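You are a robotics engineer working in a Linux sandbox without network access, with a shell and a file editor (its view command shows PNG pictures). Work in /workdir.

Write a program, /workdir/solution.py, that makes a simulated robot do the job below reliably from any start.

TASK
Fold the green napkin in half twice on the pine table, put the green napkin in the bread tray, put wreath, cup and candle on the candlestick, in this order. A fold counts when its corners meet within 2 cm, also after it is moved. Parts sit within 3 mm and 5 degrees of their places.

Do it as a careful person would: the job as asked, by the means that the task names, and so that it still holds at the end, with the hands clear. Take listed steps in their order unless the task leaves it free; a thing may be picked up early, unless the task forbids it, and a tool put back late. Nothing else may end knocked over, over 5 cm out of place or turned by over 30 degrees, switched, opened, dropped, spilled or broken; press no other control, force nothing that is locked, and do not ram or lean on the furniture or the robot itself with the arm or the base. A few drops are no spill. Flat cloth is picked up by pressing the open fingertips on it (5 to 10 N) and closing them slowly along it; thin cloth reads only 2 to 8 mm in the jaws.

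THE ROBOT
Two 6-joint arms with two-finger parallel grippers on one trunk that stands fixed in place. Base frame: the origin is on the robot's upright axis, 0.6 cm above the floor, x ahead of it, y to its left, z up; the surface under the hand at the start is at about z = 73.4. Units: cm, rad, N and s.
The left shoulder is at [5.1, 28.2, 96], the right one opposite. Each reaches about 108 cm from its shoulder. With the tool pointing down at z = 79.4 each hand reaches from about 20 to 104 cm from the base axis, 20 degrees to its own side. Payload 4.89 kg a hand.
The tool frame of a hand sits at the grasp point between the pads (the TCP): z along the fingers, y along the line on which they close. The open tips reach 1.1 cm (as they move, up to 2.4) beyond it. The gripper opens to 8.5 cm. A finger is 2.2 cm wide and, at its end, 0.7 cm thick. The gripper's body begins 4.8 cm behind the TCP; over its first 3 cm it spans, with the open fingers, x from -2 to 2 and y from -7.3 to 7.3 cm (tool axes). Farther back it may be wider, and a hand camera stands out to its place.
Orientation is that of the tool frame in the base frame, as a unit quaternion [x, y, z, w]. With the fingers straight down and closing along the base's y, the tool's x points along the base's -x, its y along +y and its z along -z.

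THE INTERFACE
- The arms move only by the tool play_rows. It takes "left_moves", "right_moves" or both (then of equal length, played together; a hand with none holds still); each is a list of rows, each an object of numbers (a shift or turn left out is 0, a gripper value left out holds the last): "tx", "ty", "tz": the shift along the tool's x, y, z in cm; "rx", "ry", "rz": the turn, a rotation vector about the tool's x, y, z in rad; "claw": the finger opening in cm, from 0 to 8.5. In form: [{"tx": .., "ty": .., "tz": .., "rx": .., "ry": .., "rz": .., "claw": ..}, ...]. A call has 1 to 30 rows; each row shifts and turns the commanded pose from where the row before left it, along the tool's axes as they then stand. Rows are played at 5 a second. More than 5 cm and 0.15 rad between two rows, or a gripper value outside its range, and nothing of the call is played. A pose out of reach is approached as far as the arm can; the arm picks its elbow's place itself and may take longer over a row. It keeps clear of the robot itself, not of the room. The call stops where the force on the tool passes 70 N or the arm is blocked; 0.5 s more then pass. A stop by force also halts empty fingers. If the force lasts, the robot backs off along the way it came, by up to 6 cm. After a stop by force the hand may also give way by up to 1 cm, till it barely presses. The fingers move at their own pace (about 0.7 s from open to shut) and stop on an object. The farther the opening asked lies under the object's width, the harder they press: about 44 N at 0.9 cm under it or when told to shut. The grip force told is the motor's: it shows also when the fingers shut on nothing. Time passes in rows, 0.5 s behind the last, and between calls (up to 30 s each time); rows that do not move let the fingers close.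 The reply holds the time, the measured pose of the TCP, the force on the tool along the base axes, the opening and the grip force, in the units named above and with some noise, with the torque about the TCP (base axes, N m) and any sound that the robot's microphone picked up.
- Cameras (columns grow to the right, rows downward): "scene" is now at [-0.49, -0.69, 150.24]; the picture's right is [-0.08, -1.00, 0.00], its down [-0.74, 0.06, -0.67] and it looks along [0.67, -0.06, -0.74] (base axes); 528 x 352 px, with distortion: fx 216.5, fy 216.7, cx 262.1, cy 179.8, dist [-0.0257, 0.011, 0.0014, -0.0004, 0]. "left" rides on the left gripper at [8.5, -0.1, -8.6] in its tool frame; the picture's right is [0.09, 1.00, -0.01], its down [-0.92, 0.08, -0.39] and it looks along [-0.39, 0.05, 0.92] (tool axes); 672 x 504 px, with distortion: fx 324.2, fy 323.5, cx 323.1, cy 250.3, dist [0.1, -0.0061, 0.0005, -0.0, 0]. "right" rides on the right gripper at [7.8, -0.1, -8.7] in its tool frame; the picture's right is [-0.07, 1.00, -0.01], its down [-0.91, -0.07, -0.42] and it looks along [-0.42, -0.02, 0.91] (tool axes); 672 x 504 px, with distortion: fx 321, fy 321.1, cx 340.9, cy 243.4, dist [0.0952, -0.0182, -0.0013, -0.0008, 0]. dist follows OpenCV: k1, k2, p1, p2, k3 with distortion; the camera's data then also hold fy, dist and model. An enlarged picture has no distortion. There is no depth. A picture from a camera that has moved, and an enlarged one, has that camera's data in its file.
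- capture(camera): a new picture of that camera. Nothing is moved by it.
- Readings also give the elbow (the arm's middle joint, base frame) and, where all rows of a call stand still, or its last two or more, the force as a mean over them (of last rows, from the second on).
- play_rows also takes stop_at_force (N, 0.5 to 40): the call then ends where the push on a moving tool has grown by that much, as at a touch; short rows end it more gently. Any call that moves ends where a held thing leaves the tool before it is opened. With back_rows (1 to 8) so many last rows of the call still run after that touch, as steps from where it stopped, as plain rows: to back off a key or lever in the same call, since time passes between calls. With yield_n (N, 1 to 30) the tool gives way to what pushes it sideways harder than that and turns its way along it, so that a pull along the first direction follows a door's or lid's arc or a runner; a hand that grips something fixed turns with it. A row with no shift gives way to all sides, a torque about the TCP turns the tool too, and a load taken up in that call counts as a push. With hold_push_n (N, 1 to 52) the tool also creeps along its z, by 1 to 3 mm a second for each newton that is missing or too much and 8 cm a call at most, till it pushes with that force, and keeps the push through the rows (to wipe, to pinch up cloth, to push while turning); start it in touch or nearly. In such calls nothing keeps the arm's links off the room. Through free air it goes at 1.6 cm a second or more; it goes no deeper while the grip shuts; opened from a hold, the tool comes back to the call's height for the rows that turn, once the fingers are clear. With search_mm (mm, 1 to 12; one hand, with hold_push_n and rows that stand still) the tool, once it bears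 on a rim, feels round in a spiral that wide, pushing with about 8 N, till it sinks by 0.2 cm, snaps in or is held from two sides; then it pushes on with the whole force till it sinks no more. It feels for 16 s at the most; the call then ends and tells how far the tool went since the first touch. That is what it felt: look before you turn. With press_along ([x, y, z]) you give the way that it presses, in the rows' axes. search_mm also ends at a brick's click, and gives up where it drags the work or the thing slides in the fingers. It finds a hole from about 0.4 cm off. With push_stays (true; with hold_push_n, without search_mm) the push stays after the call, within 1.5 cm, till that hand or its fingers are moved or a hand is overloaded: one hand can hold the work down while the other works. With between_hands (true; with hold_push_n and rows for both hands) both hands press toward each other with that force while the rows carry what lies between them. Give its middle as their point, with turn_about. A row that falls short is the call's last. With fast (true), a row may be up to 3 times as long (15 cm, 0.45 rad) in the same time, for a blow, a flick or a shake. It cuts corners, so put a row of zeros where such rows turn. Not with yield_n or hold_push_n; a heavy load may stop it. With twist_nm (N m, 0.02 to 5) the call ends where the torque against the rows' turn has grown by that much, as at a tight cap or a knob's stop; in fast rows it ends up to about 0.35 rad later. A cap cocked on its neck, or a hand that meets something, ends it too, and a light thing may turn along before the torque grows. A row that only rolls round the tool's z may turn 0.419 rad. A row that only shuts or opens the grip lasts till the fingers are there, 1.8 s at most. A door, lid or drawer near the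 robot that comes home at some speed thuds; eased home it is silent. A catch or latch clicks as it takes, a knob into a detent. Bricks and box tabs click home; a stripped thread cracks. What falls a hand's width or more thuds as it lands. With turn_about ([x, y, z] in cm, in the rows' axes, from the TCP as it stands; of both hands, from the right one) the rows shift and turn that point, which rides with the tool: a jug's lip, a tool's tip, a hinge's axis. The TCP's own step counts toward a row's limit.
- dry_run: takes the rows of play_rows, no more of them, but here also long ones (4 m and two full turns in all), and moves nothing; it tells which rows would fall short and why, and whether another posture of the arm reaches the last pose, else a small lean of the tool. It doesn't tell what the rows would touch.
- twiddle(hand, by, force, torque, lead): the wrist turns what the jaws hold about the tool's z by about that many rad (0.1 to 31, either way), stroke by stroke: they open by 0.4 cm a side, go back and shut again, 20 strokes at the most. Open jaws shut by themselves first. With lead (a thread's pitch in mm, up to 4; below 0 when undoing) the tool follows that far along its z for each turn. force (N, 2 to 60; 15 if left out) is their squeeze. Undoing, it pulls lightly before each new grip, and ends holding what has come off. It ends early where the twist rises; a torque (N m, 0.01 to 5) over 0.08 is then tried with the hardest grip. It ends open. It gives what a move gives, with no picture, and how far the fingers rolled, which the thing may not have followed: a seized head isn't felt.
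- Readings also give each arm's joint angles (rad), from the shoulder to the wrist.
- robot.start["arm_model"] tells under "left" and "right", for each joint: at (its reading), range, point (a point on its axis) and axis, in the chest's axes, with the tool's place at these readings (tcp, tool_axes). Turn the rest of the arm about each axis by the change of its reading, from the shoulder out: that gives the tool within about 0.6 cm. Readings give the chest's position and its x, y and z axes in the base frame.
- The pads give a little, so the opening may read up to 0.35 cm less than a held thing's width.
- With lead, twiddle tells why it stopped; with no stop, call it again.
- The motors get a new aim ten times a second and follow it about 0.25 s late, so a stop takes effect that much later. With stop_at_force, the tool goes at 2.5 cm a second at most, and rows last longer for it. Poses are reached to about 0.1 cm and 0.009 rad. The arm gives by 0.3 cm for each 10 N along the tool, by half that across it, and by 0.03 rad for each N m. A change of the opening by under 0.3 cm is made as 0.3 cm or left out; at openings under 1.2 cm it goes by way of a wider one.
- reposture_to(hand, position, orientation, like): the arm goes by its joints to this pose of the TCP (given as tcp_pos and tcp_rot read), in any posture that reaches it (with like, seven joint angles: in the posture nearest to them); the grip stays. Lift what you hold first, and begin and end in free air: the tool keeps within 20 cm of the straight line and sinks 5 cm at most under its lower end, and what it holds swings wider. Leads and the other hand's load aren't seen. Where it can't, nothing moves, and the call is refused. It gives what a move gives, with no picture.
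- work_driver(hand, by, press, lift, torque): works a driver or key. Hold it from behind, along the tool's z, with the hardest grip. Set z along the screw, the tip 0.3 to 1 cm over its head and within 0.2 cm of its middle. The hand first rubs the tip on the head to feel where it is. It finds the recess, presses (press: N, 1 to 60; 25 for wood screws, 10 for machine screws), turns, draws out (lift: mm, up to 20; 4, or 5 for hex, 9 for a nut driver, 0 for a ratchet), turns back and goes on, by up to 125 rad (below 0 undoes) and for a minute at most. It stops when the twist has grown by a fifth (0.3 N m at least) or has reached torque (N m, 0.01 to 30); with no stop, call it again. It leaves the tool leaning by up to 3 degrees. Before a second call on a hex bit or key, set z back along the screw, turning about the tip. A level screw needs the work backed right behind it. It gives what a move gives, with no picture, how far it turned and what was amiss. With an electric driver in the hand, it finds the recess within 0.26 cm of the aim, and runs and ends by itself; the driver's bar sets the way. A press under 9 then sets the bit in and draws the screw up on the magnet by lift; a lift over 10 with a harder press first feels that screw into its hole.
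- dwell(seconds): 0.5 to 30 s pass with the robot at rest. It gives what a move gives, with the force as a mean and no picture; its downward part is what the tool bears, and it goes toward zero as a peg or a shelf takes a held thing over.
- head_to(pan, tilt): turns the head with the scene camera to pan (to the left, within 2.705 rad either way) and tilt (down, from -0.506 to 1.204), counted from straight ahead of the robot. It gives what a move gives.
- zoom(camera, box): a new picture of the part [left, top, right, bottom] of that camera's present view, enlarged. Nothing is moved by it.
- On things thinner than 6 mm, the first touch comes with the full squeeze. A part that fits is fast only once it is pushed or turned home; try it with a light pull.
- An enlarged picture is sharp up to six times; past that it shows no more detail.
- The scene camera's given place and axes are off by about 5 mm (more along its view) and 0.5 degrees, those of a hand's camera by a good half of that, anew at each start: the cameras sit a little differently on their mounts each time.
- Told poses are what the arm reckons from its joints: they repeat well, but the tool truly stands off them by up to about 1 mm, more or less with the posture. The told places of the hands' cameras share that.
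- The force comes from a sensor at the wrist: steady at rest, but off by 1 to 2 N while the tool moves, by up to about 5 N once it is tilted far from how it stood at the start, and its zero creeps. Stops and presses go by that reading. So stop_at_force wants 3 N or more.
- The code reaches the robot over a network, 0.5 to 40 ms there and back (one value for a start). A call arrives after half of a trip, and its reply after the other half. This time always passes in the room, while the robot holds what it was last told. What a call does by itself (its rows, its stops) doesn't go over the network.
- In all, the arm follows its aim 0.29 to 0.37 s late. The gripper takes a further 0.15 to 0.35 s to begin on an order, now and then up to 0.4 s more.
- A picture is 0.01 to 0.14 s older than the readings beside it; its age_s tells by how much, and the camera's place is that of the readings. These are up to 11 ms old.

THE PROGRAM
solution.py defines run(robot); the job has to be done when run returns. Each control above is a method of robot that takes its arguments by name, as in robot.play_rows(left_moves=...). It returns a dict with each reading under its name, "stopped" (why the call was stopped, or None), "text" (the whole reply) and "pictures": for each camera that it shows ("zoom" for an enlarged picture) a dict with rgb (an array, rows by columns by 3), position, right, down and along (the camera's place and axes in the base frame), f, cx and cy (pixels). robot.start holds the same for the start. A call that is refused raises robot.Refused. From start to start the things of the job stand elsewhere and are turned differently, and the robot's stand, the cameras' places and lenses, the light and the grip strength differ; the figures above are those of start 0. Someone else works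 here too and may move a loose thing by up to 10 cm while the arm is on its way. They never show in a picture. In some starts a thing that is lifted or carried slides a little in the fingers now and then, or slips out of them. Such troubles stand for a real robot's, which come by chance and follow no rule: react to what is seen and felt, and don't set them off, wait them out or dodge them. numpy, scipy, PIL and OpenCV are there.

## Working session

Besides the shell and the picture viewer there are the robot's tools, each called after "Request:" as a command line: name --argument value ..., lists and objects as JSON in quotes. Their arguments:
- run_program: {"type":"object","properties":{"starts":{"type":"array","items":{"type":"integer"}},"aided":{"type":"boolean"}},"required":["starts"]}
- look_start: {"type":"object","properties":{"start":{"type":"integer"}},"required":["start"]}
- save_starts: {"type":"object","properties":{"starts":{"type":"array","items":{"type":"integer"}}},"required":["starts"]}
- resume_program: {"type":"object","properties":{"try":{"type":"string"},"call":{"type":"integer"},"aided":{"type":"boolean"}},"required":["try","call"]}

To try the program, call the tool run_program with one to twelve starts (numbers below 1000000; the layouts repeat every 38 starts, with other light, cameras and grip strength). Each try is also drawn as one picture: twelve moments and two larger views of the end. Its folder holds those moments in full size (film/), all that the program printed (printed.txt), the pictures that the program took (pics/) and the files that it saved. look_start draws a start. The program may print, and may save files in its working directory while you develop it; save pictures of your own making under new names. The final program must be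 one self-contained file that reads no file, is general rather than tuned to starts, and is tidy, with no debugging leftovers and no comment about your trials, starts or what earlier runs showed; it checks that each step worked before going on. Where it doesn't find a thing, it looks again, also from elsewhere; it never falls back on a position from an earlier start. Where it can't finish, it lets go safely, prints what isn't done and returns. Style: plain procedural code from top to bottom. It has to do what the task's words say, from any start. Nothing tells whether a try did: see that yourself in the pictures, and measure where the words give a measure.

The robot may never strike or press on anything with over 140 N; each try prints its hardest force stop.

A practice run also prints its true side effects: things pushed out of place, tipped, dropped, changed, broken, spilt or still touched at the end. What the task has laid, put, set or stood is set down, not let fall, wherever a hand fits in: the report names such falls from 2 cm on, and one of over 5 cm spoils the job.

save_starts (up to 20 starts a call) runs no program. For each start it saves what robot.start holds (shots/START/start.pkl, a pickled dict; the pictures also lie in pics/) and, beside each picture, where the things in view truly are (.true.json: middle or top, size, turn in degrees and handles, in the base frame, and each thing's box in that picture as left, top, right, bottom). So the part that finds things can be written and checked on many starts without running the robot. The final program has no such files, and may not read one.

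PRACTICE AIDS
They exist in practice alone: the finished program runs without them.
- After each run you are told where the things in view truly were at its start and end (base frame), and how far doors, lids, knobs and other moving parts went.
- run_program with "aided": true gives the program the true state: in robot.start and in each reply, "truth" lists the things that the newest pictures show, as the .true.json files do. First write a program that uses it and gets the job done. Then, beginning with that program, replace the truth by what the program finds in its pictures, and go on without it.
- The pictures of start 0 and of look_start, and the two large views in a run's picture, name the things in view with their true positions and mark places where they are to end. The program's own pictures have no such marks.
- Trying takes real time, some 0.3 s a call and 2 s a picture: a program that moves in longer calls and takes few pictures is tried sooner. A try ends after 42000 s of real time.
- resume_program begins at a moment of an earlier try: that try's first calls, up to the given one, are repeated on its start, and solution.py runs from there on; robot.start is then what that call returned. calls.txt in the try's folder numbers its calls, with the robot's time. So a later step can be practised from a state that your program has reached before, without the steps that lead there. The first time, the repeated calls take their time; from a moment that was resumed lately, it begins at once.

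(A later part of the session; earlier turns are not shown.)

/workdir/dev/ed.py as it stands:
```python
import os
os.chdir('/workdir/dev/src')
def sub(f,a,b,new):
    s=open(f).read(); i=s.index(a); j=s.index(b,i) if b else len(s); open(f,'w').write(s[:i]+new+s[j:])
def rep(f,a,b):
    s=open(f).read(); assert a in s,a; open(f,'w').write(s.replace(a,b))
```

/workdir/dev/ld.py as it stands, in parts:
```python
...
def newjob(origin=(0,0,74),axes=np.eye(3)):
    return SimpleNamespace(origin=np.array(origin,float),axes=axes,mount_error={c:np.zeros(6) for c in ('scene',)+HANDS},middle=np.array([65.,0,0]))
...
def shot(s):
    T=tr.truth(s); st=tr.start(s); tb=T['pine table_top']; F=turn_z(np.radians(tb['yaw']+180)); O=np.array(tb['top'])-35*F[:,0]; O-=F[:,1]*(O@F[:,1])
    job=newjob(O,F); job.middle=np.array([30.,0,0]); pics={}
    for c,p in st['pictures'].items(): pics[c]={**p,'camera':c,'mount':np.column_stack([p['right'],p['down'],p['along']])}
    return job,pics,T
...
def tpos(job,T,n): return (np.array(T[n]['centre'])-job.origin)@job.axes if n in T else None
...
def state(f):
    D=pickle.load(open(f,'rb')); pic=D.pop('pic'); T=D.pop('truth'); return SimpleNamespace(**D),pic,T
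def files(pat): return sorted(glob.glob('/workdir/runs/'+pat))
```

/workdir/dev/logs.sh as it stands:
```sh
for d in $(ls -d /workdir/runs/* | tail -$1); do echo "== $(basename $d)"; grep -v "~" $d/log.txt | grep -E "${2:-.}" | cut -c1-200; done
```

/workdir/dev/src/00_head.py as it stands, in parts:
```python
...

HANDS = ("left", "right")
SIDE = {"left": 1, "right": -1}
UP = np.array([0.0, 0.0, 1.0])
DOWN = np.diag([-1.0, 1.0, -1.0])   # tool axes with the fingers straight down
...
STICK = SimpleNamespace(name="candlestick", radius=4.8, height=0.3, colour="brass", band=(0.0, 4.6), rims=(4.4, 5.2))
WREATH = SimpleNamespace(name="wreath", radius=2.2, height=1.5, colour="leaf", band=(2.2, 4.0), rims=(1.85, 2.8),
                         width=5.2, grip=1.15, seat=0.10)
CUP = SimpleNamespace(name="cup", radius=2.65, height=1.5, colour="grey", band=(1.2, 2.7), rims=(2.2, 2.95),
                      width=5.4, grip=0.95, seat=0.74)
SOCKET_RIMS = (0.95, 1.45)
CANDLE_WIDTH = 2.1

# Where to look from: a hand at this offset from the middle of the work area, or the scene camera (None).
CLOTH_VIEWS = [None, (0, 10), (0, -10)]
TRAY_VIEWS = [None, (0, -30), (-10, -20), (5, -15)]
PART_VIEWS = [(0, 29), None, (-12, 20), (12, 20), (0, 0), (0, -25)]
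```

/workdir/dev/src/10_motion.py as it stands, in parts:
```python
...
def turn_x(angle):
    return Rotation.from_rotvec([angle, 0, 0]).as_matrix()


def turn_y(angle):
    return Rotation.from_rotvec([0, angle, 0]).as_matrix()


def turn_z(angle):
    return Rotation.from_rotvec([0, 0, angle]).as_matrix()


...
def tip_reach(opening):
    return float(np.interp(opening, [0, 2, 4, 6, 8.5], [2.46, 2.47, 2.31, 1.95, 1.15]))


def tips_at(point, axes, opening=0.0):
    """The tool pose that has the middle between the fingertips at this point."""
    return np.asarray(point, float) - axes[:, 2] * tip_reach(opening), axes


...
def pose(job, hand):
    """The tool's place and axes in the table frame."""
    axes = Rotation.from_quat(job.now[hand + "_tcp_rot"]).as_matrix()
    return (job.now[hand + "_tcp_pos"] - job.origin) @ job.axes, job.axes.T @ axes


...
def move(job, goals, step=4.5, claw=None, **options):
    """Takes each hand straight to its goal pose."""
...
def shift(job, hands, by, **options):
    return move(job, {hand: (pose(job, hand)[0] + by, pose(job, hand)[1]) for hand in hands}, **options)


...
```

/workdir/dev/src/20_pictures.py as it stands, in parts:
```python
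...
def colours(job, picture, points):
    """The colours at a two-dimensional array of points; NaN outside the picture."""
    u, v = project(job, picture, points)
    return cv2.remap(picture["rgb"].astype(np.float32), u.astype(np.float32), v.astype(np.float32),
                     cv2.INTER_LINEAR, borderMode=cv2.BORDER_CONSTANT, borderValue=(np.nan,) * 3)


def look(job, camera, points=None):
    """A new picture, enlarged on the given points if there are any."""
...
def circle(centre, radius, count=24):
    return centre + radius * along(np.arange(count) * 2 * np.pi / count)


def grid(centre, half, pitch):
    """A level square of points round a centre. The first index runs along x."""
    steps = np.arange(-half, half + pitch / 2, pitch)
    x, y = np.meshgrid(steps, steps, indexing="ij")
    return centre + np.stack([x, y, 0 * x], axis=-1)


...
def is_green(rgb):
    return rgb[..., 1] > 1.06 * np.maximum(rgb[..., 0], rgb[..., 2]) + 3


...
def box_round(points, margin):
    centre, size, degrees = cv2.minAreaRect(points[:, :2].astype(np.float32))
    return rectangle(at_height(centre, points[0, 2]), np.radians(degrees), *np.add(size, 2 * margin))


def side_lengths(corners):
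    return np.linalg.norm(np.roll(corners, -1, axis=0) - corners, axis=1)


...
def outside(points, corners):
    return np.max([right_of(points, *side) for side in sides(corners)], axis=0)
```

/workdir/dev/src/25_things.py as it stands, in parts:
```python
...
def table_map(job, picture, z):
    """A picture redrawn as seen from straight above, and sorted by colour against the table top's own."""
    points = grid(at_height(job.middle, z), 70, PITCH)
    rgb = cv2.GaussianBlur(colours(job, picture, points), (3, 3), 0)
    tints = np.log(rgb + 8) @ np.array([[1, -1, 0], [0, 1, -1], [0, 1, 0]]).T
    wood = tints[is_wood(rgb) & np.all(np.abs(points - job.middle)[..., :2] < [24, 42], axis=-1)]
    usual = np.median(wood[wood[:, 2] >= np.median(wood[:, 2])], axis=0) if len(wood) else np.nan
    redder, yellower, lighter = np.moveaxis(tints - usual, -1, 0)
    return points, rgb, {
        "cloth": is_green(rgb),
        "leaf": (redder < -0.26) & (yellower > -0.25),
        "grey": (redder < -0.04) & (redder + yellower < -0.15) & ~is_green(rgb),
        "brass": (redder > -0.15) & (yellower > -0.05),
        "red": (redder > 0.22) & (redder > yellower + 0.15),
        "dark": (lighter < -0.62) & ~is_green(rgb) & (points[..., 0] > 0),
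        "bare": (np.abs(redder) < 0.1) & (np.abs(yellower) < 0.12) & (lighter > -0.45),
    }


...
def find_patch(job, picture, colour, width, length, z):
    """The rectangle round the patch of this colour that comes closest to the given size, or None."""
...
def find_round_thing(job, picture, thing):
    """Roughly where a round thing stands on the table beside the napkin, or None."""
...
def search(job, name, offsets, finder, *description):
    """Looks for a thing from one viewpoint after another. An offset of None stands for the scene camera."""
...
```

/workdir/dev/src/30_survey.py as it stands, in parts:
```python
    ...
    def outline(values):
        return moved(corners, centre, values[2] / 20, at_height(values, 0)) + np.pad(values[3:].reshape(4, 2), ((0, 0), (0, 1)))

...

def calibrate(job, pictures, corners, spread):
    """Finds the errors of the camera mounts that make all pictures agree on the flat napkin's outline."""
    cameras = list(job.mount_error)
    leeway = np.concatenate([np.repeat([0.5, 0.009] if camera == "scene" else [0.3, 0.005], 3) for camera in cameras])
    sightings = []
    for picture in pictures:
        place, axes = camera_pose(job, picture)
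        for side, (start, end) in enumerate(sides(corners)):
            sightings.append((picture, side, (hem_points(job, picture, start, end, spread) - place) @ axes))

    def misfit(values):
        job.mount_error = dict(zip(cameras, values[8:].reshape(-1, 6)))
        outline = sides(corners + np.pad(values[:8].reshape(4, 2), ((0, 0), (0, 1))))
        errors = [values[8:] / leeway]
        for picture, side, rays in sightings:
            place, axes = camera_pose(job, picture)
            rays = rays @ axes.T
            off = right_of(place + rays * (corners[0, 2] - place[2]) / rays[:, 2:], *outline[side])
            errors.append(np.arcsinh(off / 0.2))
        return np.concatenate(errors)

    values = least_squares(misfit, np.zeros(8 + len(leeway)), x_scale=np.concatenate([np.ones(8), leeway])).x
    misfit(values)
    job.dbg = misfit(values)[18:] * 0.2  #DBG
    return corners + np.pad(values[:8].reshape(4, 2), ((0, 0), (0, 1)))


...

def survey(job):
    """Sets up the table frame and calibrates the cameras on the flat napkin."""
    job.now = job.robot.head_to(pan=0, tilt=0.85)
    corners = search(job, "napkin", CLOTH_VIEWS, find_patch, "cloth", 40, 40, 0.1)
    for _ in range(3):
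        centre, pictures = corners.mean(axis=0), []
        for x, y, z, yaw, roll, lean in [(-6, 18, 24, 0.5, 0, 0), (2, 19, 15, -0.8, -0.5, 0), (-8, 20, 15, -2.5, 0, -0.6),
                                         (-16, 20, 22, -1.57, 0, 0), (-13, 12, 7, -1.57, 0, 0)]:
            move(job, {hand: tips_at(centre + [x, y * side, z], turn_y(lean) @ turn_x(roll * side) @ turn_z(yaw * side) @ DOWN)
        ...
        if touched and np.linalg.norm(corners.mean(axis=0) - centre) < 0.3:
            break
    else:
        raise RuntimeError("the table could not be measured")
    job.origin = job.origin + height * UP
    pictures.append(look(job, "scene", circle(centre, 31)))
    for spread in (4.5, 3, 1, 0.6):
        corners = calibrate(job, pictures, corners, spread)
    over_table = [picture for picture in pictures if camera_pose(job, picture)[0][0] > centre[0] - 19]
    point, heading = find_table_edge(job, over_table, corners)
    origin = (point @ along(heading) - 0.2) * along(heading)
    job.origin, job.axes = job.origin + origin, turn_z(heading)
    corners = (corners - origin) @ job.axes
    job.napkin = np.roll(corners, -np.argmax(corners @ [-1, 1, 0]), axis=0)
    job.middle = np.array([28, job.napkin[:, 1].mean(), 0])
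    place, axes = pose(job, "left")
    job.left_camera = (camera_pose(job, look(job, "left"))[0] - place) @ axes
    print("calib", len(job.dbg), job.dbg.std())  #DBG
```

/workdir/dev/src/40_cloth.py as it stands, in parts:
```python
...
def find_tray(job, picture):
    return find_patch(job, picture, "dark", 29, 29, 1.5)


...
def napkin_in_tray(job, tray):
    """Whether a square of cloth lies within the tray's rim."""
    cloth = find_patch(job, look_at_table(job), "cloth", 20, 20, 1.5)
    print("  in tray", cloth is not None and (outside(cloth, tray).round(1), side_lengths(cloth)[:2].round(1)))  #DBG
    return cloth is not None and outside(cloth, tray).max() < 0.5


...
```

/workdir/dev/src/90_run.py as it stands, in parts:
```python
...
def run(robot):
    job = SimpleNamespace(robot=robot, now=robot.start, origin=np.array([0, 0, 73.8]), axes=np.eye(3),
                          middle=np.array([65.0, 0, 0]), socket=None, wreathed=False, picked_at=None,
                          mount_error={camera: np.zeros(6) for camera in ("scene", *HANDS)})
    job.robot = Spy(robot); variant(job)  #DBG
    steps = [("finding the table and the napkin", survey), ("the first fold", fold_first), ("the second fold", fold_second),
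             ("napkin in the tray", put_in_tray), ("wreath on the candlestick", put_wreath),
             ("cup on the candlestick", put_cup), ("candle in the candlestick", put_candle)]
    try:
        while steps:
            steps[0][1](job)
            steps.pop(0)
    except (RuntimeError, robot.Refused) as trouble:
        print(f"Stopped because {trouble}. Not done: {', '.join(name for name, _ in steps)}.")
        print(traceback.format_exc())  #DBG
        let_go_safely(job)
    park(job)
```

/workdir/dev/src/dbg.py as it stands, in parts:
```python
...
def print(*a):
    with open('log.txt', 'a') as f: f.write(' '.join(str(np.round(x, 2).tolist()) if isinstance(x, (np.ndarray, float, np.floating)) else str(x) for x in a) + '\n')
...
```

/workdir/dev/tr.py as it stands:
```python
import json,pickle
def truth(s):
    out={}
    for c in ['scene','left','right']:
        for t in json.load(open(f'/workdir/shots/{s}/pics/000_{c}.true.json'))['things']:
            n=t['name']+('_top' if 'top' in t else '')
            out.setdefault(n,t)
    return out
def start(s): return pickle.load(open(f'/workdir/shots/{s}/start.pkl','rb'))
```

View /workdir/dev/v.png

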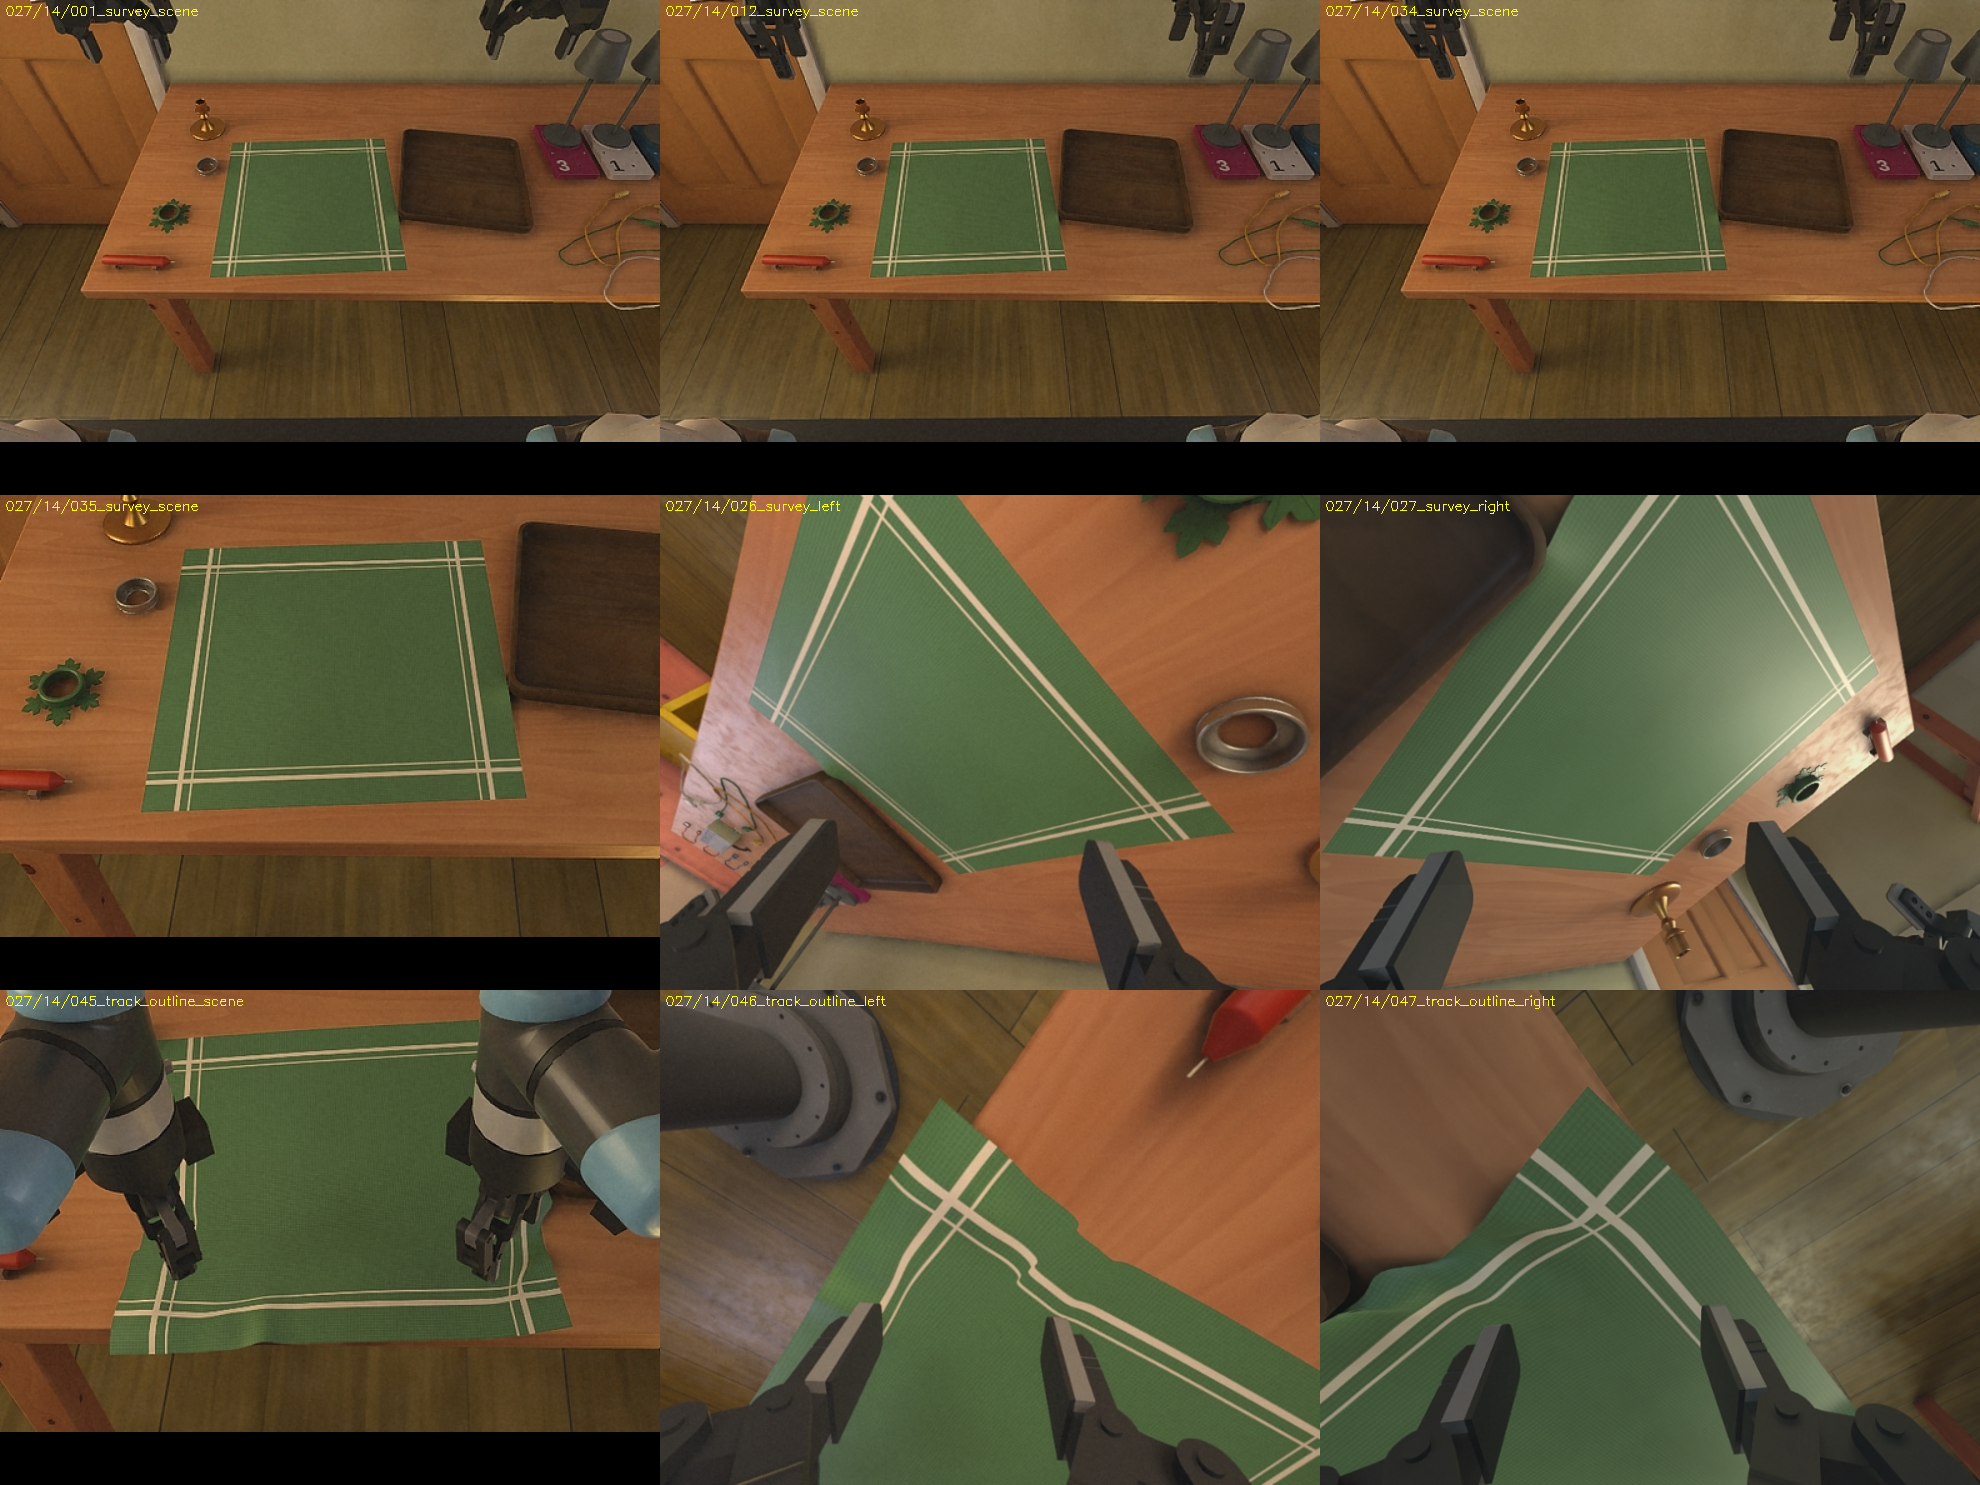

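```bash
cd /workdir/dev && cat > t15.py <<'E'
exec(open('/workdir/dev/ld.py').read())
_tm=table_map
def tm2(job,picture,z):
    p,rgb,m=_tm(job,picture,z)
    m['cloth']=m['cloth']|ndimage.binary_closing(m['cloth'],np.ones((15,15)))&~m['bare']
    return p,rgb,m
def err(job,pic,T):
    C=(np.array(T['green napkin']['own_corners'])-job.origin)@job.axes
    c=find_patch(job,pic,'cloth',40,40,0.1)
    if c is None: return None
    return (c.mean(0)-C.mean(0))[:2].round(1).tolist(),side_lengths(c)[:2].round(1).tolist()
for f in files('027_start14/0[0-3]*survey_scene.pkl'):
    job,pic,T=state(f); table_map=_tm; a=err(job,pic,T); table_map=tm2; print(f[-25:],a,err(job,pic,T))
for s in sorted(map(int,os.listdir('/workdir/shots'))):
    job,pics,T=shot(s); table_map=_tm; a=err(job,pics['scene'],T); table_map=tm2; b=err(job,pics['scene'],T)
    if a is None or b is None or max(abs(np.array(a[1]+b[1])-40))>1.3: print(s,a,b)
print(len(os.listdir('/workdir/shots')))
E
python3 t15.py; sh logs.sh 15 'hem ahead|FOLD' | cut -c1-150
```

```text
rt14/001_survey_scene.pkl ([-3.6, -0.0], [39.0, 34.0]) ([-1.5, -0.0], [39.0, 38.2])
rt14/012_survey_scene.pkl ([-1.5, -0.1], [38.9, 38.2]) ([-1.5, -0.0], [38.9, 38.2])
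rt14/023_survey_scene.pkl ([-3.5, -0.1], [38.9, 34.1]) ([-1.5, -0.0], [38.9, 38.2])
rt14/034_survey_scene.pkl ([-3.5, -0.1], [38.9, 34.1]) ([-1.5, -0.0], [38.9, 38.2])
rt14/035_survey_scene.pkl ([-1.0, -0.0], [39.5, 38.9]) ([-1.0, -0.0], [39.5, 38.9])
4 ([-1.4, 0.4], [38.3, 38.7]) ([-1.4, 0.4], [38.3, 38.7])
13 ([-0.8, 1.7], [38.9, 38.3]) ([-0.8, 1.7], [38.9, 38.3])
14 ([-1.0, -0.5], [32.1, 37.8]) ([-1.1, 0.1], [38.7, 37.8])
18 None ([0.1, 0.2], [39.1, 38.6])
22 None ([0.8, 0.2], [38.0, 38.7])
29 ([-1.1, 1.1], [38.3, 37.9]) ([-1.0, 1.1], [38.4, 38.0])
38
== 025_start10
t 80.2 FOLD 32.7,18.7,0.2 32.6,-20.4,0.0 32.8,-21.1,0.0 33.2,18.9,0.0 | pairs 0.6 0.7 max 40.00 top 1.0 [39.98, 19.85, 39.94, 19.92]
t 166.8 FOLD 31.3,9.3,0.1 31.2,9.5,0.0 31.7,9.8,0.0 31.0,9.4,0.1 | pairs 0.3 0.6 max 0.81 top 2.4 [20.17, 19.99, 19.9, 19.31]
== 025_start19
== 025_start30
== 026_start13
t 76.7 FOLD 32.3,20.3,0.1 32.0,-18.5,0.1 32.6,-19.2,0.0 32.5,20.8,0.0 | pairs 0.5 1.0 max 40.04 top 0.6 [40.14, 19.9, 39.94, 19.92]
t 130.7 FOLD 31.9,13.6,0.1 31.0,13.4,0.1 31.6,14.0,0.0 32.0,13.6,0.2 | pairs 0.1 0.9 max 1.05 top 2.4 [20.17, 19.51, 20.01, 19.45]
t 184.1 FOLD 19.4,-27.0,2.3 20.0,-27.5,2.0 19.5,-27.1,2.2 19.3,-27.0,2.4 | pairs 0.1 0.6 max 0.90 top 3.8
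== 026_start19
t 70.3 FOLD 32.4,9.8,0.1 32.3,-29.1,0.1 32.8,-29.8,0.1 32.8,10.1,0.1 | pairs 0.5 0.9 max 39.90 top 0.6 [39.94, 19.84, 39.83, 19.83]
t 117.9 FOLD 31.9,0.2,0.1 31.6,0.5,0.1 32.0,1.2,0.1 31.8,0.6,0.3 | pairs 0.5 0.8 max 1.00 top 1.5 [19.91, 19.91, 20.22, 19.48]
t 168.8 FOLD 9.3,-41.0,2.8 9.0,-41.2,2.8 8.8,-40.7,2.8 8.9,-41.3,2.9 | pairs 0.5 0.5 max 0.62 top 4.3
== 026_start26
t 77.2 FOLD 32.0,27.4,0.9 32.1,-11.6,0.2 33.0,-11.9,0.0 32.2,28.0,0.0 | pairs 1.2 0.9 max 39.94 top 0.9 [39.93, 19.87, 39.83, 19.84]
== 026_start30
t 76.8 FOLD 32.4,23.0,0.1 32.3,-16.2,0.3 32.5,-16.7,0.0 32.7,23.3,0.0 | pairs 0.4 0.6 max 40.00 top 0.8 [40.09, 20.02, 40.01, 19.9]
t 121.9 FOLD 31.8,11.8,0.3 31.7,12.8,0.1 31.5,12.6,0.0 31.6,12.2,0.6 | pairs 0.5 0.3 max 1.04 top 2.2 [19.76, 20.42, 19.83, 19.71]
t 173.2 FOLD 18.4,-27.1,2.7 17.5,-27.3,2.9 17.7,-27.4,2.4 17.7,-27.5,2.9 | pairs 0.9 0.5 max 0.97 top 3.8
== 026_start31
t 76.6 FOLD 31.9,11.4,0.4 32.0,-27.7,0.2 32.2,-28.3,0.1 33.1,11.6,0.1 | pairs 1.3 0.7 max 39.90 top 1.4 [40.06, 19.97, 39.99, 19.82]
t 123.3 FOLD 31.6,1.2,0.2 31.9,2.2,0.2 32.3,2.5,0.1 31.6,1.6,0.4 | pairs 0.4 0.5 max 1.39 top 1.7 [20.16, 19.97, 19.95, 19.54]
t 176.0 FOLD 11.4,-37.3,2.2 10.8,-36.8,2.2 10.7,-36.3,2.1 11.1,-37.4,2.2 | pairs 0.3 0.5 max 1.22 top 4.7
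== 026_start4
t 70.7 FOLD 32.4,18.0,0.3 32.4,-21.2,0.1 33.0,-21.6,0.0 32.6,18.4,0.0 | pairs 0.5 0.7 max 39.95 top 0.8 [40.07, 19.91, 39.92, 19.92]
t 117.2 FOLD 30.8,9.2,0.1 31.4,8.8,0.1 31.7,9.5,0.0 31.2,9.2,0.2 | pairs 0.4 0.8 max 0.95 top 1.5 [20.17, 19.99, 19.91, 19.79]
t 167.8 FOLD 15.1,-32.5,3.0 15.4,-31.7,3.0 15.1,-31.4,3.2 15.1,-32.1,3.3 | pairs 0.5 0.5 max 1.12 top 4.2
== 027_start14
  hem ahead left 1 -0.68
  hem ahead right 1 -1.07
t 130.8 FOLD 23.3,26.7,1.6 25.7,-9.1,2.7 27.1,-12.8,0.1 25.2,27.2,0.1 | pairs 2.5 4.7 max 40.02 top 2.7 [2.1, 2.76, -0.08, 1.95]
== 027_start16
  hem ahead left 2 0.7
  hem ahead right 3 0.92
t 71.1 FOLD 32.4,17.4,0.1 32.2,-20.5,0.1 33.4,-21.1,0.1 32.6,18.9,0.1 | pairs 1.6 1.4 max 40.06 top 0.7 [0.43, -0.03, -0.27, -0.17]
  hem ahead left 10 0.08
  hem ahead right 13 0.33
t 120.1 FOLD 30.1,8.5,0.2 30.9,7.8,0.1 31.3,9.1,0.1 30.5,8.5,0.2 | pairs 0.4 1.4 max 1.39 top 2.0 [0.22, -0.4, -0.11, -0.58]
t 173.4 FOLD 17.2,-30.4,2.3 17.8,-29.8,1.6 16.9,-29.2,1.8 17.0,-30.6,2.3 | pairs 0.2 1.1 max 1.49 top 3.5
== 027_start21
  hem ahead left 4 0.02
  hem ahead right 2 0.68
t 70.2 FOLD 32.3,25.7,0.2 32.5,-13.2,0.2 33.1,-13.9,0.1 32.4,26.2,0.1 | pairs 0.5 0.9 max 40.03 top 1.0 [0.04, -0.08, -0.1, -0.02]
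  hem ahead left 7 -0.29
  hem ahead right 12 0.58
t 116.2 FOLD 30.9,15.1,0.3 30.8,15.0,0.2 31.1,15.9,0.1 31.1,15.2,0.9 | pairs 0.6 1.0 max 1.06 top 2.7 [-0.16, -0.65, 0.02, -0.18]
t 165.3 FOLD 7.9,-21.1,1.7 8.1,-21.1,1.6 7.4,-20.8,1.1 7.5,-21.1,1.9 | pairs 0.4 0.9 max 0.91 top 4.7
t 182.3 FOLD 7.9,-21.1,0.8 8.1,-21.0,0.8 7.4,-20.8,0.7 7.4,-21.1,0.8 | pairs 0.5 0.7 max 0.73 top 4.8
== 027_start26
  hem ahead left 4 0.46
  hem ahead right 4 0.47
t 79.5 FOLD 32.3,26.8,0.0 32.0,-12.0,0.4 32.4,-12.6,0.0 32.6,27.4,0.0 | pairs 0.6 0.9 max 40.03 top 1.2 [0.12, -0.02, -0.04, 0.22]
  hem ahead left 11 0.87
  hem ahead right 13 2.34
  hem ahead left 10 0.65
  hem ahead right 16 2.74
== 027_start33
  hem ahead left 2 0.26
  hem ahead right 4 0.23
t 69.7 FOLD 31.7,11.8,0.1 32.1,-27.2,0.4 32.5,-28.0,0.1 32.6,12.0,0.1 | pairs 0.9 0.9 max 40.02 top 0.9 [0.09, 0.05, -0.11, -0.06]
  hem ahead left 6 0.17
  hem ahead right 13 0.1
t 116.3 FOLD 31.9,1.9,0.2 31.2,2.3,0.1 31.7,2.9,0.1 31.3,2.6,0.2 | pairs 0.9 0.8 max 1.02 top 3.0 [0.21, -0.82, -0.18, -1.15]
t 175.5 FOLD 17.0,-35.2,2.2 16.7,-35.6,1.7 16.0,-35.3,1.6 15.9,-36.0,2.2 | pairs 1.4 0.8 max 1.36 top 5.0
== 027_start8
  hem ahead left 3 4.17
```

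Request:
save_starts --starts '[900001,900002,900003,900004,900005,900006,900007,900008,900009,900010,900011,900012,900013,900014,900015,900016,900017,900018,900019,900020]'

```text
shots/900001: start.pkl, pics/000_scene.true.json, pics/000_right.true.json, pics/000_left.true.json
shots/900002: start.pkl, pics/000_scene.true.json, pics/000_right.true.json, pics/000_left.true.json
shots/900003: start.pkl, pics/000_scene.true.json, pics/000_right.true.json, pics/000_left.true.json
shots/900004: start.pkl, pics/000_scene.true.json, pics/000_right.true.json, pics/000_left.true.json
shots/900005: start.pkl, pics/000_scene.true.json, pics/000_right.true.json, pics/000_left.true.json
shots/900006: start.pkl, pics/000_scene.true.json, pics/000_right.true.json, pics/000_left.true.json
shots/900007: start.pkl, pics/000_scene.true.json, pics/000_right.true.json, pics/000_left.true.json
shots/900008: start.pkl, pics/000_scene.true.json, pics/000_right.true.json, pics/000_left.true.json
shots/900009: start.pkl, pics/000_scene.true.json, pics/000_right.true.json, pics/000_left.true.json
shots/900010: start.pkl, pics/000_scene.true.json, pics/000_right.true.json, pics/000_left.true.json
shots/900011: start.pkl, pics/000_scene.true.json, pics/000_right.true.json, pics/000_left.true.json
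shots/900012: start.pkl, pics/000_scene.true.json, pics/000_right.true.json, pics/000_left.true.json
shots/900013: start.pkl, pics/000_scene.true.json, pics/000_right.true.json, pics/000_left.true.json
shots/900014: start.pkl, pics/000_scene.true.json, pics/000_right.true.json, pics/000_left.true.json
shots/900015: start.pkl, pics/000_scene.true.json, pics/000_right.true.json, pics/000_left.true.json
shots/900016: start.pkl, pics/000_scene.true.json, pics/000_right.true.json, pics/000_left.true.json
shots/900017: start.pkl, pics/000_scene.true.json, pics/000_right.true.json, pics/000_left.true.json
shots/900018: start.pkl, pics/000_scene.true.json, pics/000_right.true.json, pics/000_left.true.json
shots/900019: start.pkl, pics/000_scene.true.json, pics/000_right.true.json, pics/000_left.true.json
shots/900020: start.pkl, pics/000_scene.true.json, pics/000_right.true.json, pics/000_left.true.json
```

```bash
cd /workdir/dev && cat tr.py; ls; ls /workdir/shots | wc -l
```

```text
import json,pickle
def truth(s):
    out={}
    for c in ['scene','left','right']:
        for t in json.load(open(f'/workdir/shots/{s}/pics/000_{c}.true.json'))['things']:
            n=t['name']+('_top' if 'top' in t else '')
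            out.setdefault(n,t)
    return out
def start(s): return pickle.load(open(f'/workdir/shots/{s}/start.pkl','rb'))
all.txt
c1.py
e1.py
e10.py
e11.py
e12.py
e13.py
e14.py
e2.py
e3.py
e4.py
e5.py
e6.py
e7.py
e8.py
e9.py
ed.py
geo.py
ld.py
lib0.py
lib1.py
logs.sh
m0.png
m12.png
m24.png
m3.py
m36.png
mk.sh
mont.py
mont2.py
p1.py
p2.py
p3.py
p4.py
src
t14.py
t15.py
t_c.py
t_cal.py
t_col.py
t_col2.py
t_det.py
t_e.py
t_k.py
t_w.py
t_x.py
tr.py
v.png
58
```

```bash
cd /workdir/dev && cat > e15.py <<'E'
exec(open('/workdir/dev/ed.py').read())
rep('25_things.py','''    return points, rgb, {
        "cloth": is_green(rgb),''','''    bare = (np.abs(redder) < 0.1) & (np.abs(yellower) < 0.12) & (lighter > -0.45)
    return points, rgb, {
        "cloth": ndimage.binary_closing(is_green(rgb), np.ones((15, 15))) & ~bare,   # with its pale stripes''')
rep('25_things.py','''        "bare": (np.abs(redder) < 0.1) & (np.abs(yellower) < 0.12) & (lighter > -0.45),''','''        "bare": bare,''')
E
python3 e15.py; cat > t16.py <<'E'
exec(open('/workdir/dev/ld.py').read())
from multiprocessing import Pool
def one(s):
    job,pics,T=shot(s); C=(np.array(T['green napkin']['own_corners'])-job.origin)@job.axes
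    job.napkin=box_round(C,0); job.middle=np.array([28,C[:,1].mean(),0]); job.wreathed=False; job.socket=tpos(job,T,'brass candlestick')
    out=[s]; p=pics['scene']
    for cam in pics:
        g=colours(job,pics[cam],grid(C.mean(0),12,1)).reshape(-1,3); g=g[np.isfinite(g[:,0])]
        pts=grid(C.mean(0),28,1); w=colours(job,pics[cam],pts)[(outside(pts,job.napkin)>2)&(outside(pts,job.napkin)<4)&(pts[...,0]>2)]; w=w[np.isfinite(w[:,0])]
        out.append('%s g/r %.2f g/b %.2f | w r/g %.2f r/b %.2f'%(cam[0],np.median(g[:,1]/g[:,0]),np.median(g[:,1]/g[:,2]),np.median(w[:,0]/w[:,1]),np.median(w[:,0]/w[:,2])))
    e=[]
    def d(a,n): return 99 if a is None else round(float(np.linalg.norm(((a.mean(0) if a.ndim>1 else a)-tpos(job,T,n))[:2])),1)
    e.append(d(find_patch(job,p,'cloth',40,40,0.1),'green napkin')); e.append(d(find_tray(job,p),'bread tray'))
    for th,n in ((STICK,'brass candlestick'),(WREATH,'leaf wreath'),(CUP,'drip cup')): e.append(d(find_round_thing(job,p,th),n))
    e.append(d(find_patch(job,p,'red',2.3,13.8,1.4),'red candle'))
    return out,e
if __name__=='__main__':
    S=sorted(int(s) for s in os.listdir('/workdir/shots') if int(s)>=int(sys.argv[1]))
    for o,e in Pool(4).map(one,S): print(*o,e)
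E
nproc; python3 t16.py 900000 2>/dev/null
```

```text
2
```

```bash
cd /workdir/dev && python3 t16.py 900000 2>&1 | tail -30
```

```text
multiprocessing.pool.RemoteTraceback: 
"""
Traceback (most recent call last):
  File "/workdir/dev/t16.py", line 13, in one
    e.append(d(find_patch(job,p,'cloth',40,40,0.1),'green napkin')); e.append(d(find_tray(job,p),'bread tray'))
                                                                              ~^^^^^^^^^^^^^^^^^^^^^^^^^^^^^^^
  File "/workdir/dev/t16.py", line 12, in d
    def d(a,n): return 99 if a is None else round(float(np.linalg.norm(((a.mean(0) if a.ndim>1 else a)-tpos(job,T,n))[:2])),1)
                                                                        ~~~~~~~~~~~~~~~~~~~~~~~~~~~~~~^~~~~~~~~~~~~~
TypeError: unsupported operand type(s) for -: 'float' and 'NoneType'
"""

The above exception was the direct cause of the following exception:

Traceback (most recent call last):
  File "/workdir/dev/t16.py", line 19, in <module>
    for o,e in Pool(4).map(one,S): print(*o,e)
               ~~~~~~~~~~~^^^^^^^
TypeError: unsupported operand type(s) for -: 'float' and 'NoneType'
```

```bash
cd /workdir/dev && sed -i 's/def d(a,n): return 99 if a is None/def d(a,n): return (n,a is not None) if n not in T else 99 if a is None/' t16.py && sed -i 's/Pool(4)/Pool(2)/' t16.py && python3 t16.py 900000 2>&1 | tail -30
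```

```text
900001 s g/r 1.25 g/b 1.50 | w r/g 1.61 r/b 2.56 r g/r 1.28 g/b 1.42 | w r/g 1.47 r/b 2.23 l g/r 1.26 g/b 1.32 | w r/g 1.42 r/b 2.16 [0.3, 0.2, 0.6, 0.1, 1.6, 0.3]
900002 s g/r 1.35 g/b 1.57 | w r/g 1.37 r/b 1.80 r g/r 1.48 g/b 1.74 | w r/g 1.30 r/b 1.96 l g/r 1.36 g/b 1.71 | w r/g 1.38 r/b 2.13 [1.2, 1.1, 2.1, 1.9, 0.7, 99]
900003 s g/r 1.36 g/b 1.70 | w r/g 1.42 r/b 2.72 r g/r 1.25 g/b 1.52 | w r/g 1.37 r/b 2.31 l g/r 1.32 g/b 1.46 | w r/g 1.37 r/b 2.58 [1.2, 1.4, 1.5, 1.1, 1.3, 1.1]
900004 s g/r 1.41 g/b 1.45 | w r/g 1.37 r/b 2.30 r g/r 1.33 g/b 1.37 | w r/g 1.39 r/b 2.08 l g/r 1.28 g/b 1.60 | w r/g 1.59 r/b 2.59 [0.8, 1.3, 1.1, 99, 1.9, 0.5]
900005 s g/r 1.31 g/b 1.62 | w r/g 1.39 r/b 2.08 r g/r 1.32 g/b 1.68 | w r/g 1.43 r/b 2.21 l g/r 1.34 g/b 1.55 | w r/g 1.35 r/b 1.94 [0.2, 0.3, 0.2, 0.7, 99, 0.6]
900006 s g/r 1.14 g/b 1.63 | w r/g 1.64 r/b 2.98 r g/r 1.18 g/b 1.46 | w r/g 1.53 r/b 3.11 l g/r 1.24 g/b 1.40 | w r/g 1.52 r/b 2.52 [1.0, 1.7, 0.9, 0.5, 1.0, 1.6]
900007 s g/r 1.34 g/b 1.53 | w r/g 1.49 r/b 3.15 r g/r 1.37 g/b 1.52 | w r/g 1.38 r/b 2.71 l g/r 1.55 g/b 1.47 | w r/g 1.32 r/b 2.40 [0.4, 0.2, 1.0, 0.6, 0.6, 1.1]
900008 s g/r 1.37 g/b 1.61 | w r/g 1.45 r/b 2.37 r g/r 1.32 g/b 1.55 | w r/g 1.55 r/b 2.11 l g/r 1.41 g/b 1.65 | w r/g 1.43 r/b 2.18 [0.5, 0.3, 0.7, 0.6, 1.5, 0.5]
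900009 s g/r 1.46 g/b 1.72 | w r/g 1.32 r/b 2.35 r g/r 1.38 g/b 1.50 | w r/g 1.33 r/b 1.99 l g/r 1.34 g/b 1.45 | w r/g 1.37 r/b 2.26 [1.2, 1.0, 1.4, 1.3, 1.5, 1.2]
900010 s g/r 1.31 g/b 1.43 | w r/g 1.42 r/b 2.23 r g/r 1.26 g/b 1.52 | w r/g 1.52 r/b 2.28 l g/r 1.29 g/b 1.45 | w r/g 1.44 r/b 2.25 [1.7, 0.7, 2.5, 2.1, 1.6, 1.9]
900011 s g/r 1.33 g/b 1.48 | w r/g 1.36 r/b 2.09 r g/r 1.35 g/b 1.50 | w r/g 1.42 r/b 2.32 l g/r 1.40 g/b 1.52 | w r/g 1.36 r/b 2.35 [0.3, 0.3, 0.2, 99, 0.9, 0.4]
900012 s g/r 1.43 g/b 1.57 | w r/g 1.25 r/b 1.85 r g/r 1.35 g/b 1.61 | w r/g 1.31 r/b 2.08 l g/r 1.42 g/b 1.57 | w r/g 1.25 r/b 2.10 [1.7, 2.0, 2.5, 1.8, 1.5, 2.0]
900013 s g/r 1.59 g/b 1.53 | w r/g 1.16 r/b 2.05 r g/r 1.37 g/b 1.51 | w r/g 1.33 r/b 2.37 l g/r 1.29 g/b 1.46 | w r/g 1.35 r/b 2.43 [1.6, ('bread tray', True), 1.7, 1.7, 2.1, 1.7]
900014 s g/r 1.40 g/b 1.68 | w r/g 1.39 r/b 2.34 r g/r 1.34 g/b 1.63 | w r/g 1.47 r/b 2.11 l g/r 1.31 g/b 1.57 | w r/g 1.53 r/b 2.20 [0.5, 0.9, 0.7, 0.5, 1.1, 0.4]
900015 s g/r 1.34 g/b 1.68 | w r/g 1.38 r/b 2.24 r g/r 1.24 g/b 1.62 | w r/g 1.43 r/b 2.39 l g/r 1.43 g/b 1.61 | w r/g 1.30 r/b 2.11 [0.9, 1.2, 1.5, 1.3, 1.6, 0.9]
900016 s g/r 1.41 g/b 1.44 | w r/g 1.37 r/b 2.10 r g/r 1.27 g/b 1.48 | w r/g 1.48 r/b 2.21 l g/r 1.29 g/b 1.47 | w r/g 1.46 r/b 2.33 [0.7, 1.2, 0.3, 0.3, 0.6, 0.4]
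900017 s g/r 1.30 g/b 1.48 | w r/g 1.39 r/b 2.15 r g/r 1.29 g/b 1.55 | w r/g 1.30 r/b 1.89 l g/r 1.37 g/b 1.47 | w r/g 1.24 r/b 1.85 [0.3, 1.1, 0.3, 99, 0.8, 0.4]
900018 s g/r 1.35 g/b 1.45 | w r/g 1.39 r/b 2.07 r g/r 1.25 g/b 1.48 | w r/g 1.46 r/b 2.13 l g/r 1.36 g/b 1.46 | w r/g 1.38 r/b 2.18 [0.6, 0.9, 0.5, 99, 0.7, 0.8]
900019 s g/r 1.39 g/b 1.60 | w r/g 1.41 r/b 2.28 r g/r 1.45 g/b 1.83 | w r/g 1.48 r/b 2.61 l g/r 1.44 g/b 1.61 | w r/g 1.49 r/b 2.59 [0.2, 0.6, 0.7, 0.8, 0.7, 0.8]
900020 s g/r 1.24 g/b 1.59 | w r/g 1.55 r/b 1.98 r g/r 1.28 g/b 1.63 | w r/g 1.40 r/b 1.97 l g/r 1.36 g/b 1.48 | w r/g 1.29 r/b 1.78 [0.8, 1.2, 0.4, 1.0, 99, 0.8]
```

```bash
cd /workdir/dev && cat > t17.py <<'E'
exec(open('/workdir/dev/ld.py').read())
def cloth(job,pic,centre,half):
    rgb=colours(job,pic,grid(centre,half,0.5)).reshape(-1,3)
    g=(rgb[:,1]+20)/(rgb[:,0]+20)
    c=np.median(rgb[g>np.nanpercentile(g,80)],axis=0); return c/c[1]
A=[]
for s in sorted(map(int,os.listdir('/workdir/shots'))):
    job,pics,T=shot(s); C=tpos(job,T,'green napkin'); j0=newjob((0,0,73.8))
    a=cloth(j0,pics['scene'],j0.middle,30); b=cloth(job,pics['scene'],C,12)
    m=np.nanmedian(colours(job,pics['scene'],grid(C,12,1)).reshape(-1,3),axis=0)
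    A.append([a,b,m/m[1],cloth(j0,pics['left'],j0.middle,30),cloth(job,pics['left'],C,25),cloth(j0,pics['right'],j0.middle,30),cloth(job,pics['right'],C,25)])
A=np.array(A); np.set_printoptions(precision=3)
print(A.mean(0),A.std(0)); 
for i,j in((0,2),(3,4),(5,6)): print((A[:,i]/A[:,j]).min(0),(A[:,i]/A[:,j]).max(0))
E
python3 t17.py
```

```text
[[0.735 1.    0.636]
 [0.724 1.    0.632]
 [0.739 1.    0.638]
 [0.737 1.    0.653]
 [0.733 1.    0.653]
 [0.739 1.    0.641]
 [0.736 1.    0.641]] [[0.046 0.    0.045]
 [0.045 0.    0.045]
 [0.046 0.    0.045]
 [0.042 0.    0.048]
 [0.042 0.    0.048]
 [0.042 0.    0.044]
 [0.042 0.    0.044]]
[0.987 1.    0.985] [1.001 1.    1.002]
[0.998 1.    0.98 ] [1.029 1.    1.012]
[0.999 1.    0.998] [1.016 1.    1.008]
```

```bash
cd /workdir/dev && cat > e16.py <<'E'
exec(open('/workdir/dev/ed.py').read())
rep('20_pictures.py','''    return cv2.remap(picture["rgb"].astype(np.float32), u.astype(np.float32), v.astype(np.float32),
                     cv2.INTER_LINEAR, borderMode=cv2.BORDER_CONSTANT, borderValue=(np.nan,) * 3)''','''    rgb = picture["rgb"] * job.gains[picture["camera"]]
    return cv2.remap(*map(np.float32, (rgb, u, v)), cv2.INTER_LINEAR, borderValue=(np.nan,) * 3)''')
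rep('00_head.py','''HANDS = ("left", "right")
''','''HANDS = ("left", "right")
CAMERAS = ("scene", *HANDS)
''')
rep('00_head.py','''CANDLE_WIDTH = 2.1
''','''CANDLE_WIDTH = 2.1
NAPKIN_WIDTH = 40.0
NAPKIN_COLOUR = np.array([0.735, 1.0, 0.64])
TRAY_WIDTH = 29.0
''')
rep('90_run.py','''                          mount_error={camera: np.zeros(6) for camera in ("scene", *HANDS)})''','''                          gains=dict.fromkeys(CAMERAS, 1.0), mount_error=dict.fromkeys(CAMERAS, np.zeros(6)))''')
sub('30_survey.py','def calibrate','    sightings = []','''def balance_colours(job):
    """Takes out each camera's colour cast, judging by the greenest part of the work area, which is the napkin."""
    for camera in CAMERAS:
        rgb = colours(job, look(job, camera), grid(job.middle, 30, 0.5)).reshape(-1, 3)
        rgb = rgb[np.isfinite(rgb).all(axis=1)] + 1
        greenness = (rgb[:, 1] + 20) / (rgb[:, 0] + 20)
        cloth = np.median(rgb[greenness >= np.percentile(greenness, 80)], axis=0)
        job.gains[camera] = np.clip(NAPKIN_COLOUR * cloth[1] / cloth, 0.78, 1.28)


def calibrate(job, pictures, corners, spread):
    """Finds the errors of the camera mounts that make all pictures agree on the flat napkin's outline."""
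    leeway = np.concatenate([np.repeat([0.5, 0.009] if camera == "scene" else [0.3, 0.005], 3) for camera in CAMERAS])
''')
rep('30_survey.py','dict(zip(cameras,','dict(zip(CAMERAS,')
sub('30_survey.py','def survey','    over_table =','''def find_open_napkin(job):
    return search(job, "napkin", CLOTH_VIEWS, find_patch, "cloth", NAPKIN_WIDTH, NAPKIN_WIDTH, 0.1)


def measure_napkin(job):
    """Looks at the napkin from all sides and feels its height. Returns its outline and the pictures, or None."""
    centre, pictures = find_open_napkin(job).mean(axis=0), []
    for x, y, z, yaw, roll, lean in [(-6, 18, 24, 0.5, 0, 0), (2, 19, 15, -0.8, -0.5, 0), (-8, 20, 15, -2.5, 0, -0.6),
                                     (-16, 20, 22, -1.57, 0, 0), (-13, 12, 7, -1.57, 0, 0)]:
        move(job, {hand: tips_at(centre + [x, y * side, z], turn_y(lean) @ turn_x(roll * side) @ turn_z(yaw * side) @ DOWN)
                   for hand, side in SIDE.items()}, claw=8.5)
        pictures += [look(job, hand) for hand in HANDS]
    shift(job, ["left"], -4 * UP, step=1, claw=5)
    touched = shift(job, ["left"], -5.8 * UP, step=0.2, stop_at_force=4)
    height = pose(job, "left")[0][2] - tip_reach(5) - 0.1
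    corners = find_open_napkin(job)
    print("  survey", touched is not None, corners.mean(axis=0) - centre, height)  #DBG
    if not touched or np.linalg.norm(corners.mean(axis=0) - centre) > 0.6:
        return None
    job.origin = job.origin + height * UP
    pictures.append(look(job, "scene", circle(centre, 31)))
    for spread in (4.5, 3, 1, 0.6):
        corners = calibrate(job, pictures, corners, spread)
    print("calib", len(job.dbg), job.dbg.std(), side_lengths(corners), np.array(list(job.gains.values()))[:, ::2])  #DBG
    return (corners, pictures) if np.ptp(side_lengths(corners)) < 2 else None


def survey(job):
    """Calibrates the cameras on the flat napkin and sets up the table frame."""
    job.now = job.robot.head_to(pan=0, tilt=0.85)
    balance_colours(job)
    measured = measure_napkin(job) or measure_napkin(job) or measure_napkin(job)
    if not measured:
        raise RuntimeError("the napkin could not be measured")
    corners, pictures = measured
''')
rep('30_survey.py','[0][0] > centre[0] - 19]','[0][0] > corners[:, 0].mean() - 20]')
rep('30_survey.py','''    print("calib", len(job.dbg), job.dbg.std())  #DBG
''','')
rep('40_cloth.py','''"dark", 29, 29, 1.5''','''"dark", TRAY_WIDTH, TRAY_WIDTH, 1.5''')
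rep('40_cloth.py','''"cloth", 20, 20, 1.5''','''"cloth", NAPKIN_WIDTH / 2, NAPKIN_WIDTH / 2, 1.5''')
E
python3 e16.py; cat > t18.py <<'E'
exec(open('/workdir/dev/ld.py').read())
for d in ('027_start14','027_start16','027_start33'):
  o=[]
  for f in files(d+'/0[01]*survey_[lr]*.pkl')[:10]:
    job,pic,T=state(f); o.append(pic['position'][0]-T['green napkin']['centre'][0])
  print(np.array(o))
E
python3 t18.py
```

```text
[-16.77 -16.39  -6.51  -7.38 -12.18 -12.71 -18.84 -20.04 -15.76 -17.  ]
[-11.21 -10.87  -1.1   -1.08  -6.01  -6.75 -13.4  -13.55 -10.2  -10.52]
[-12.2  -12.71  -3.36  -2.56  -8.81  -8.47 -16.15 -15.03 -13.15 -11.96]
```

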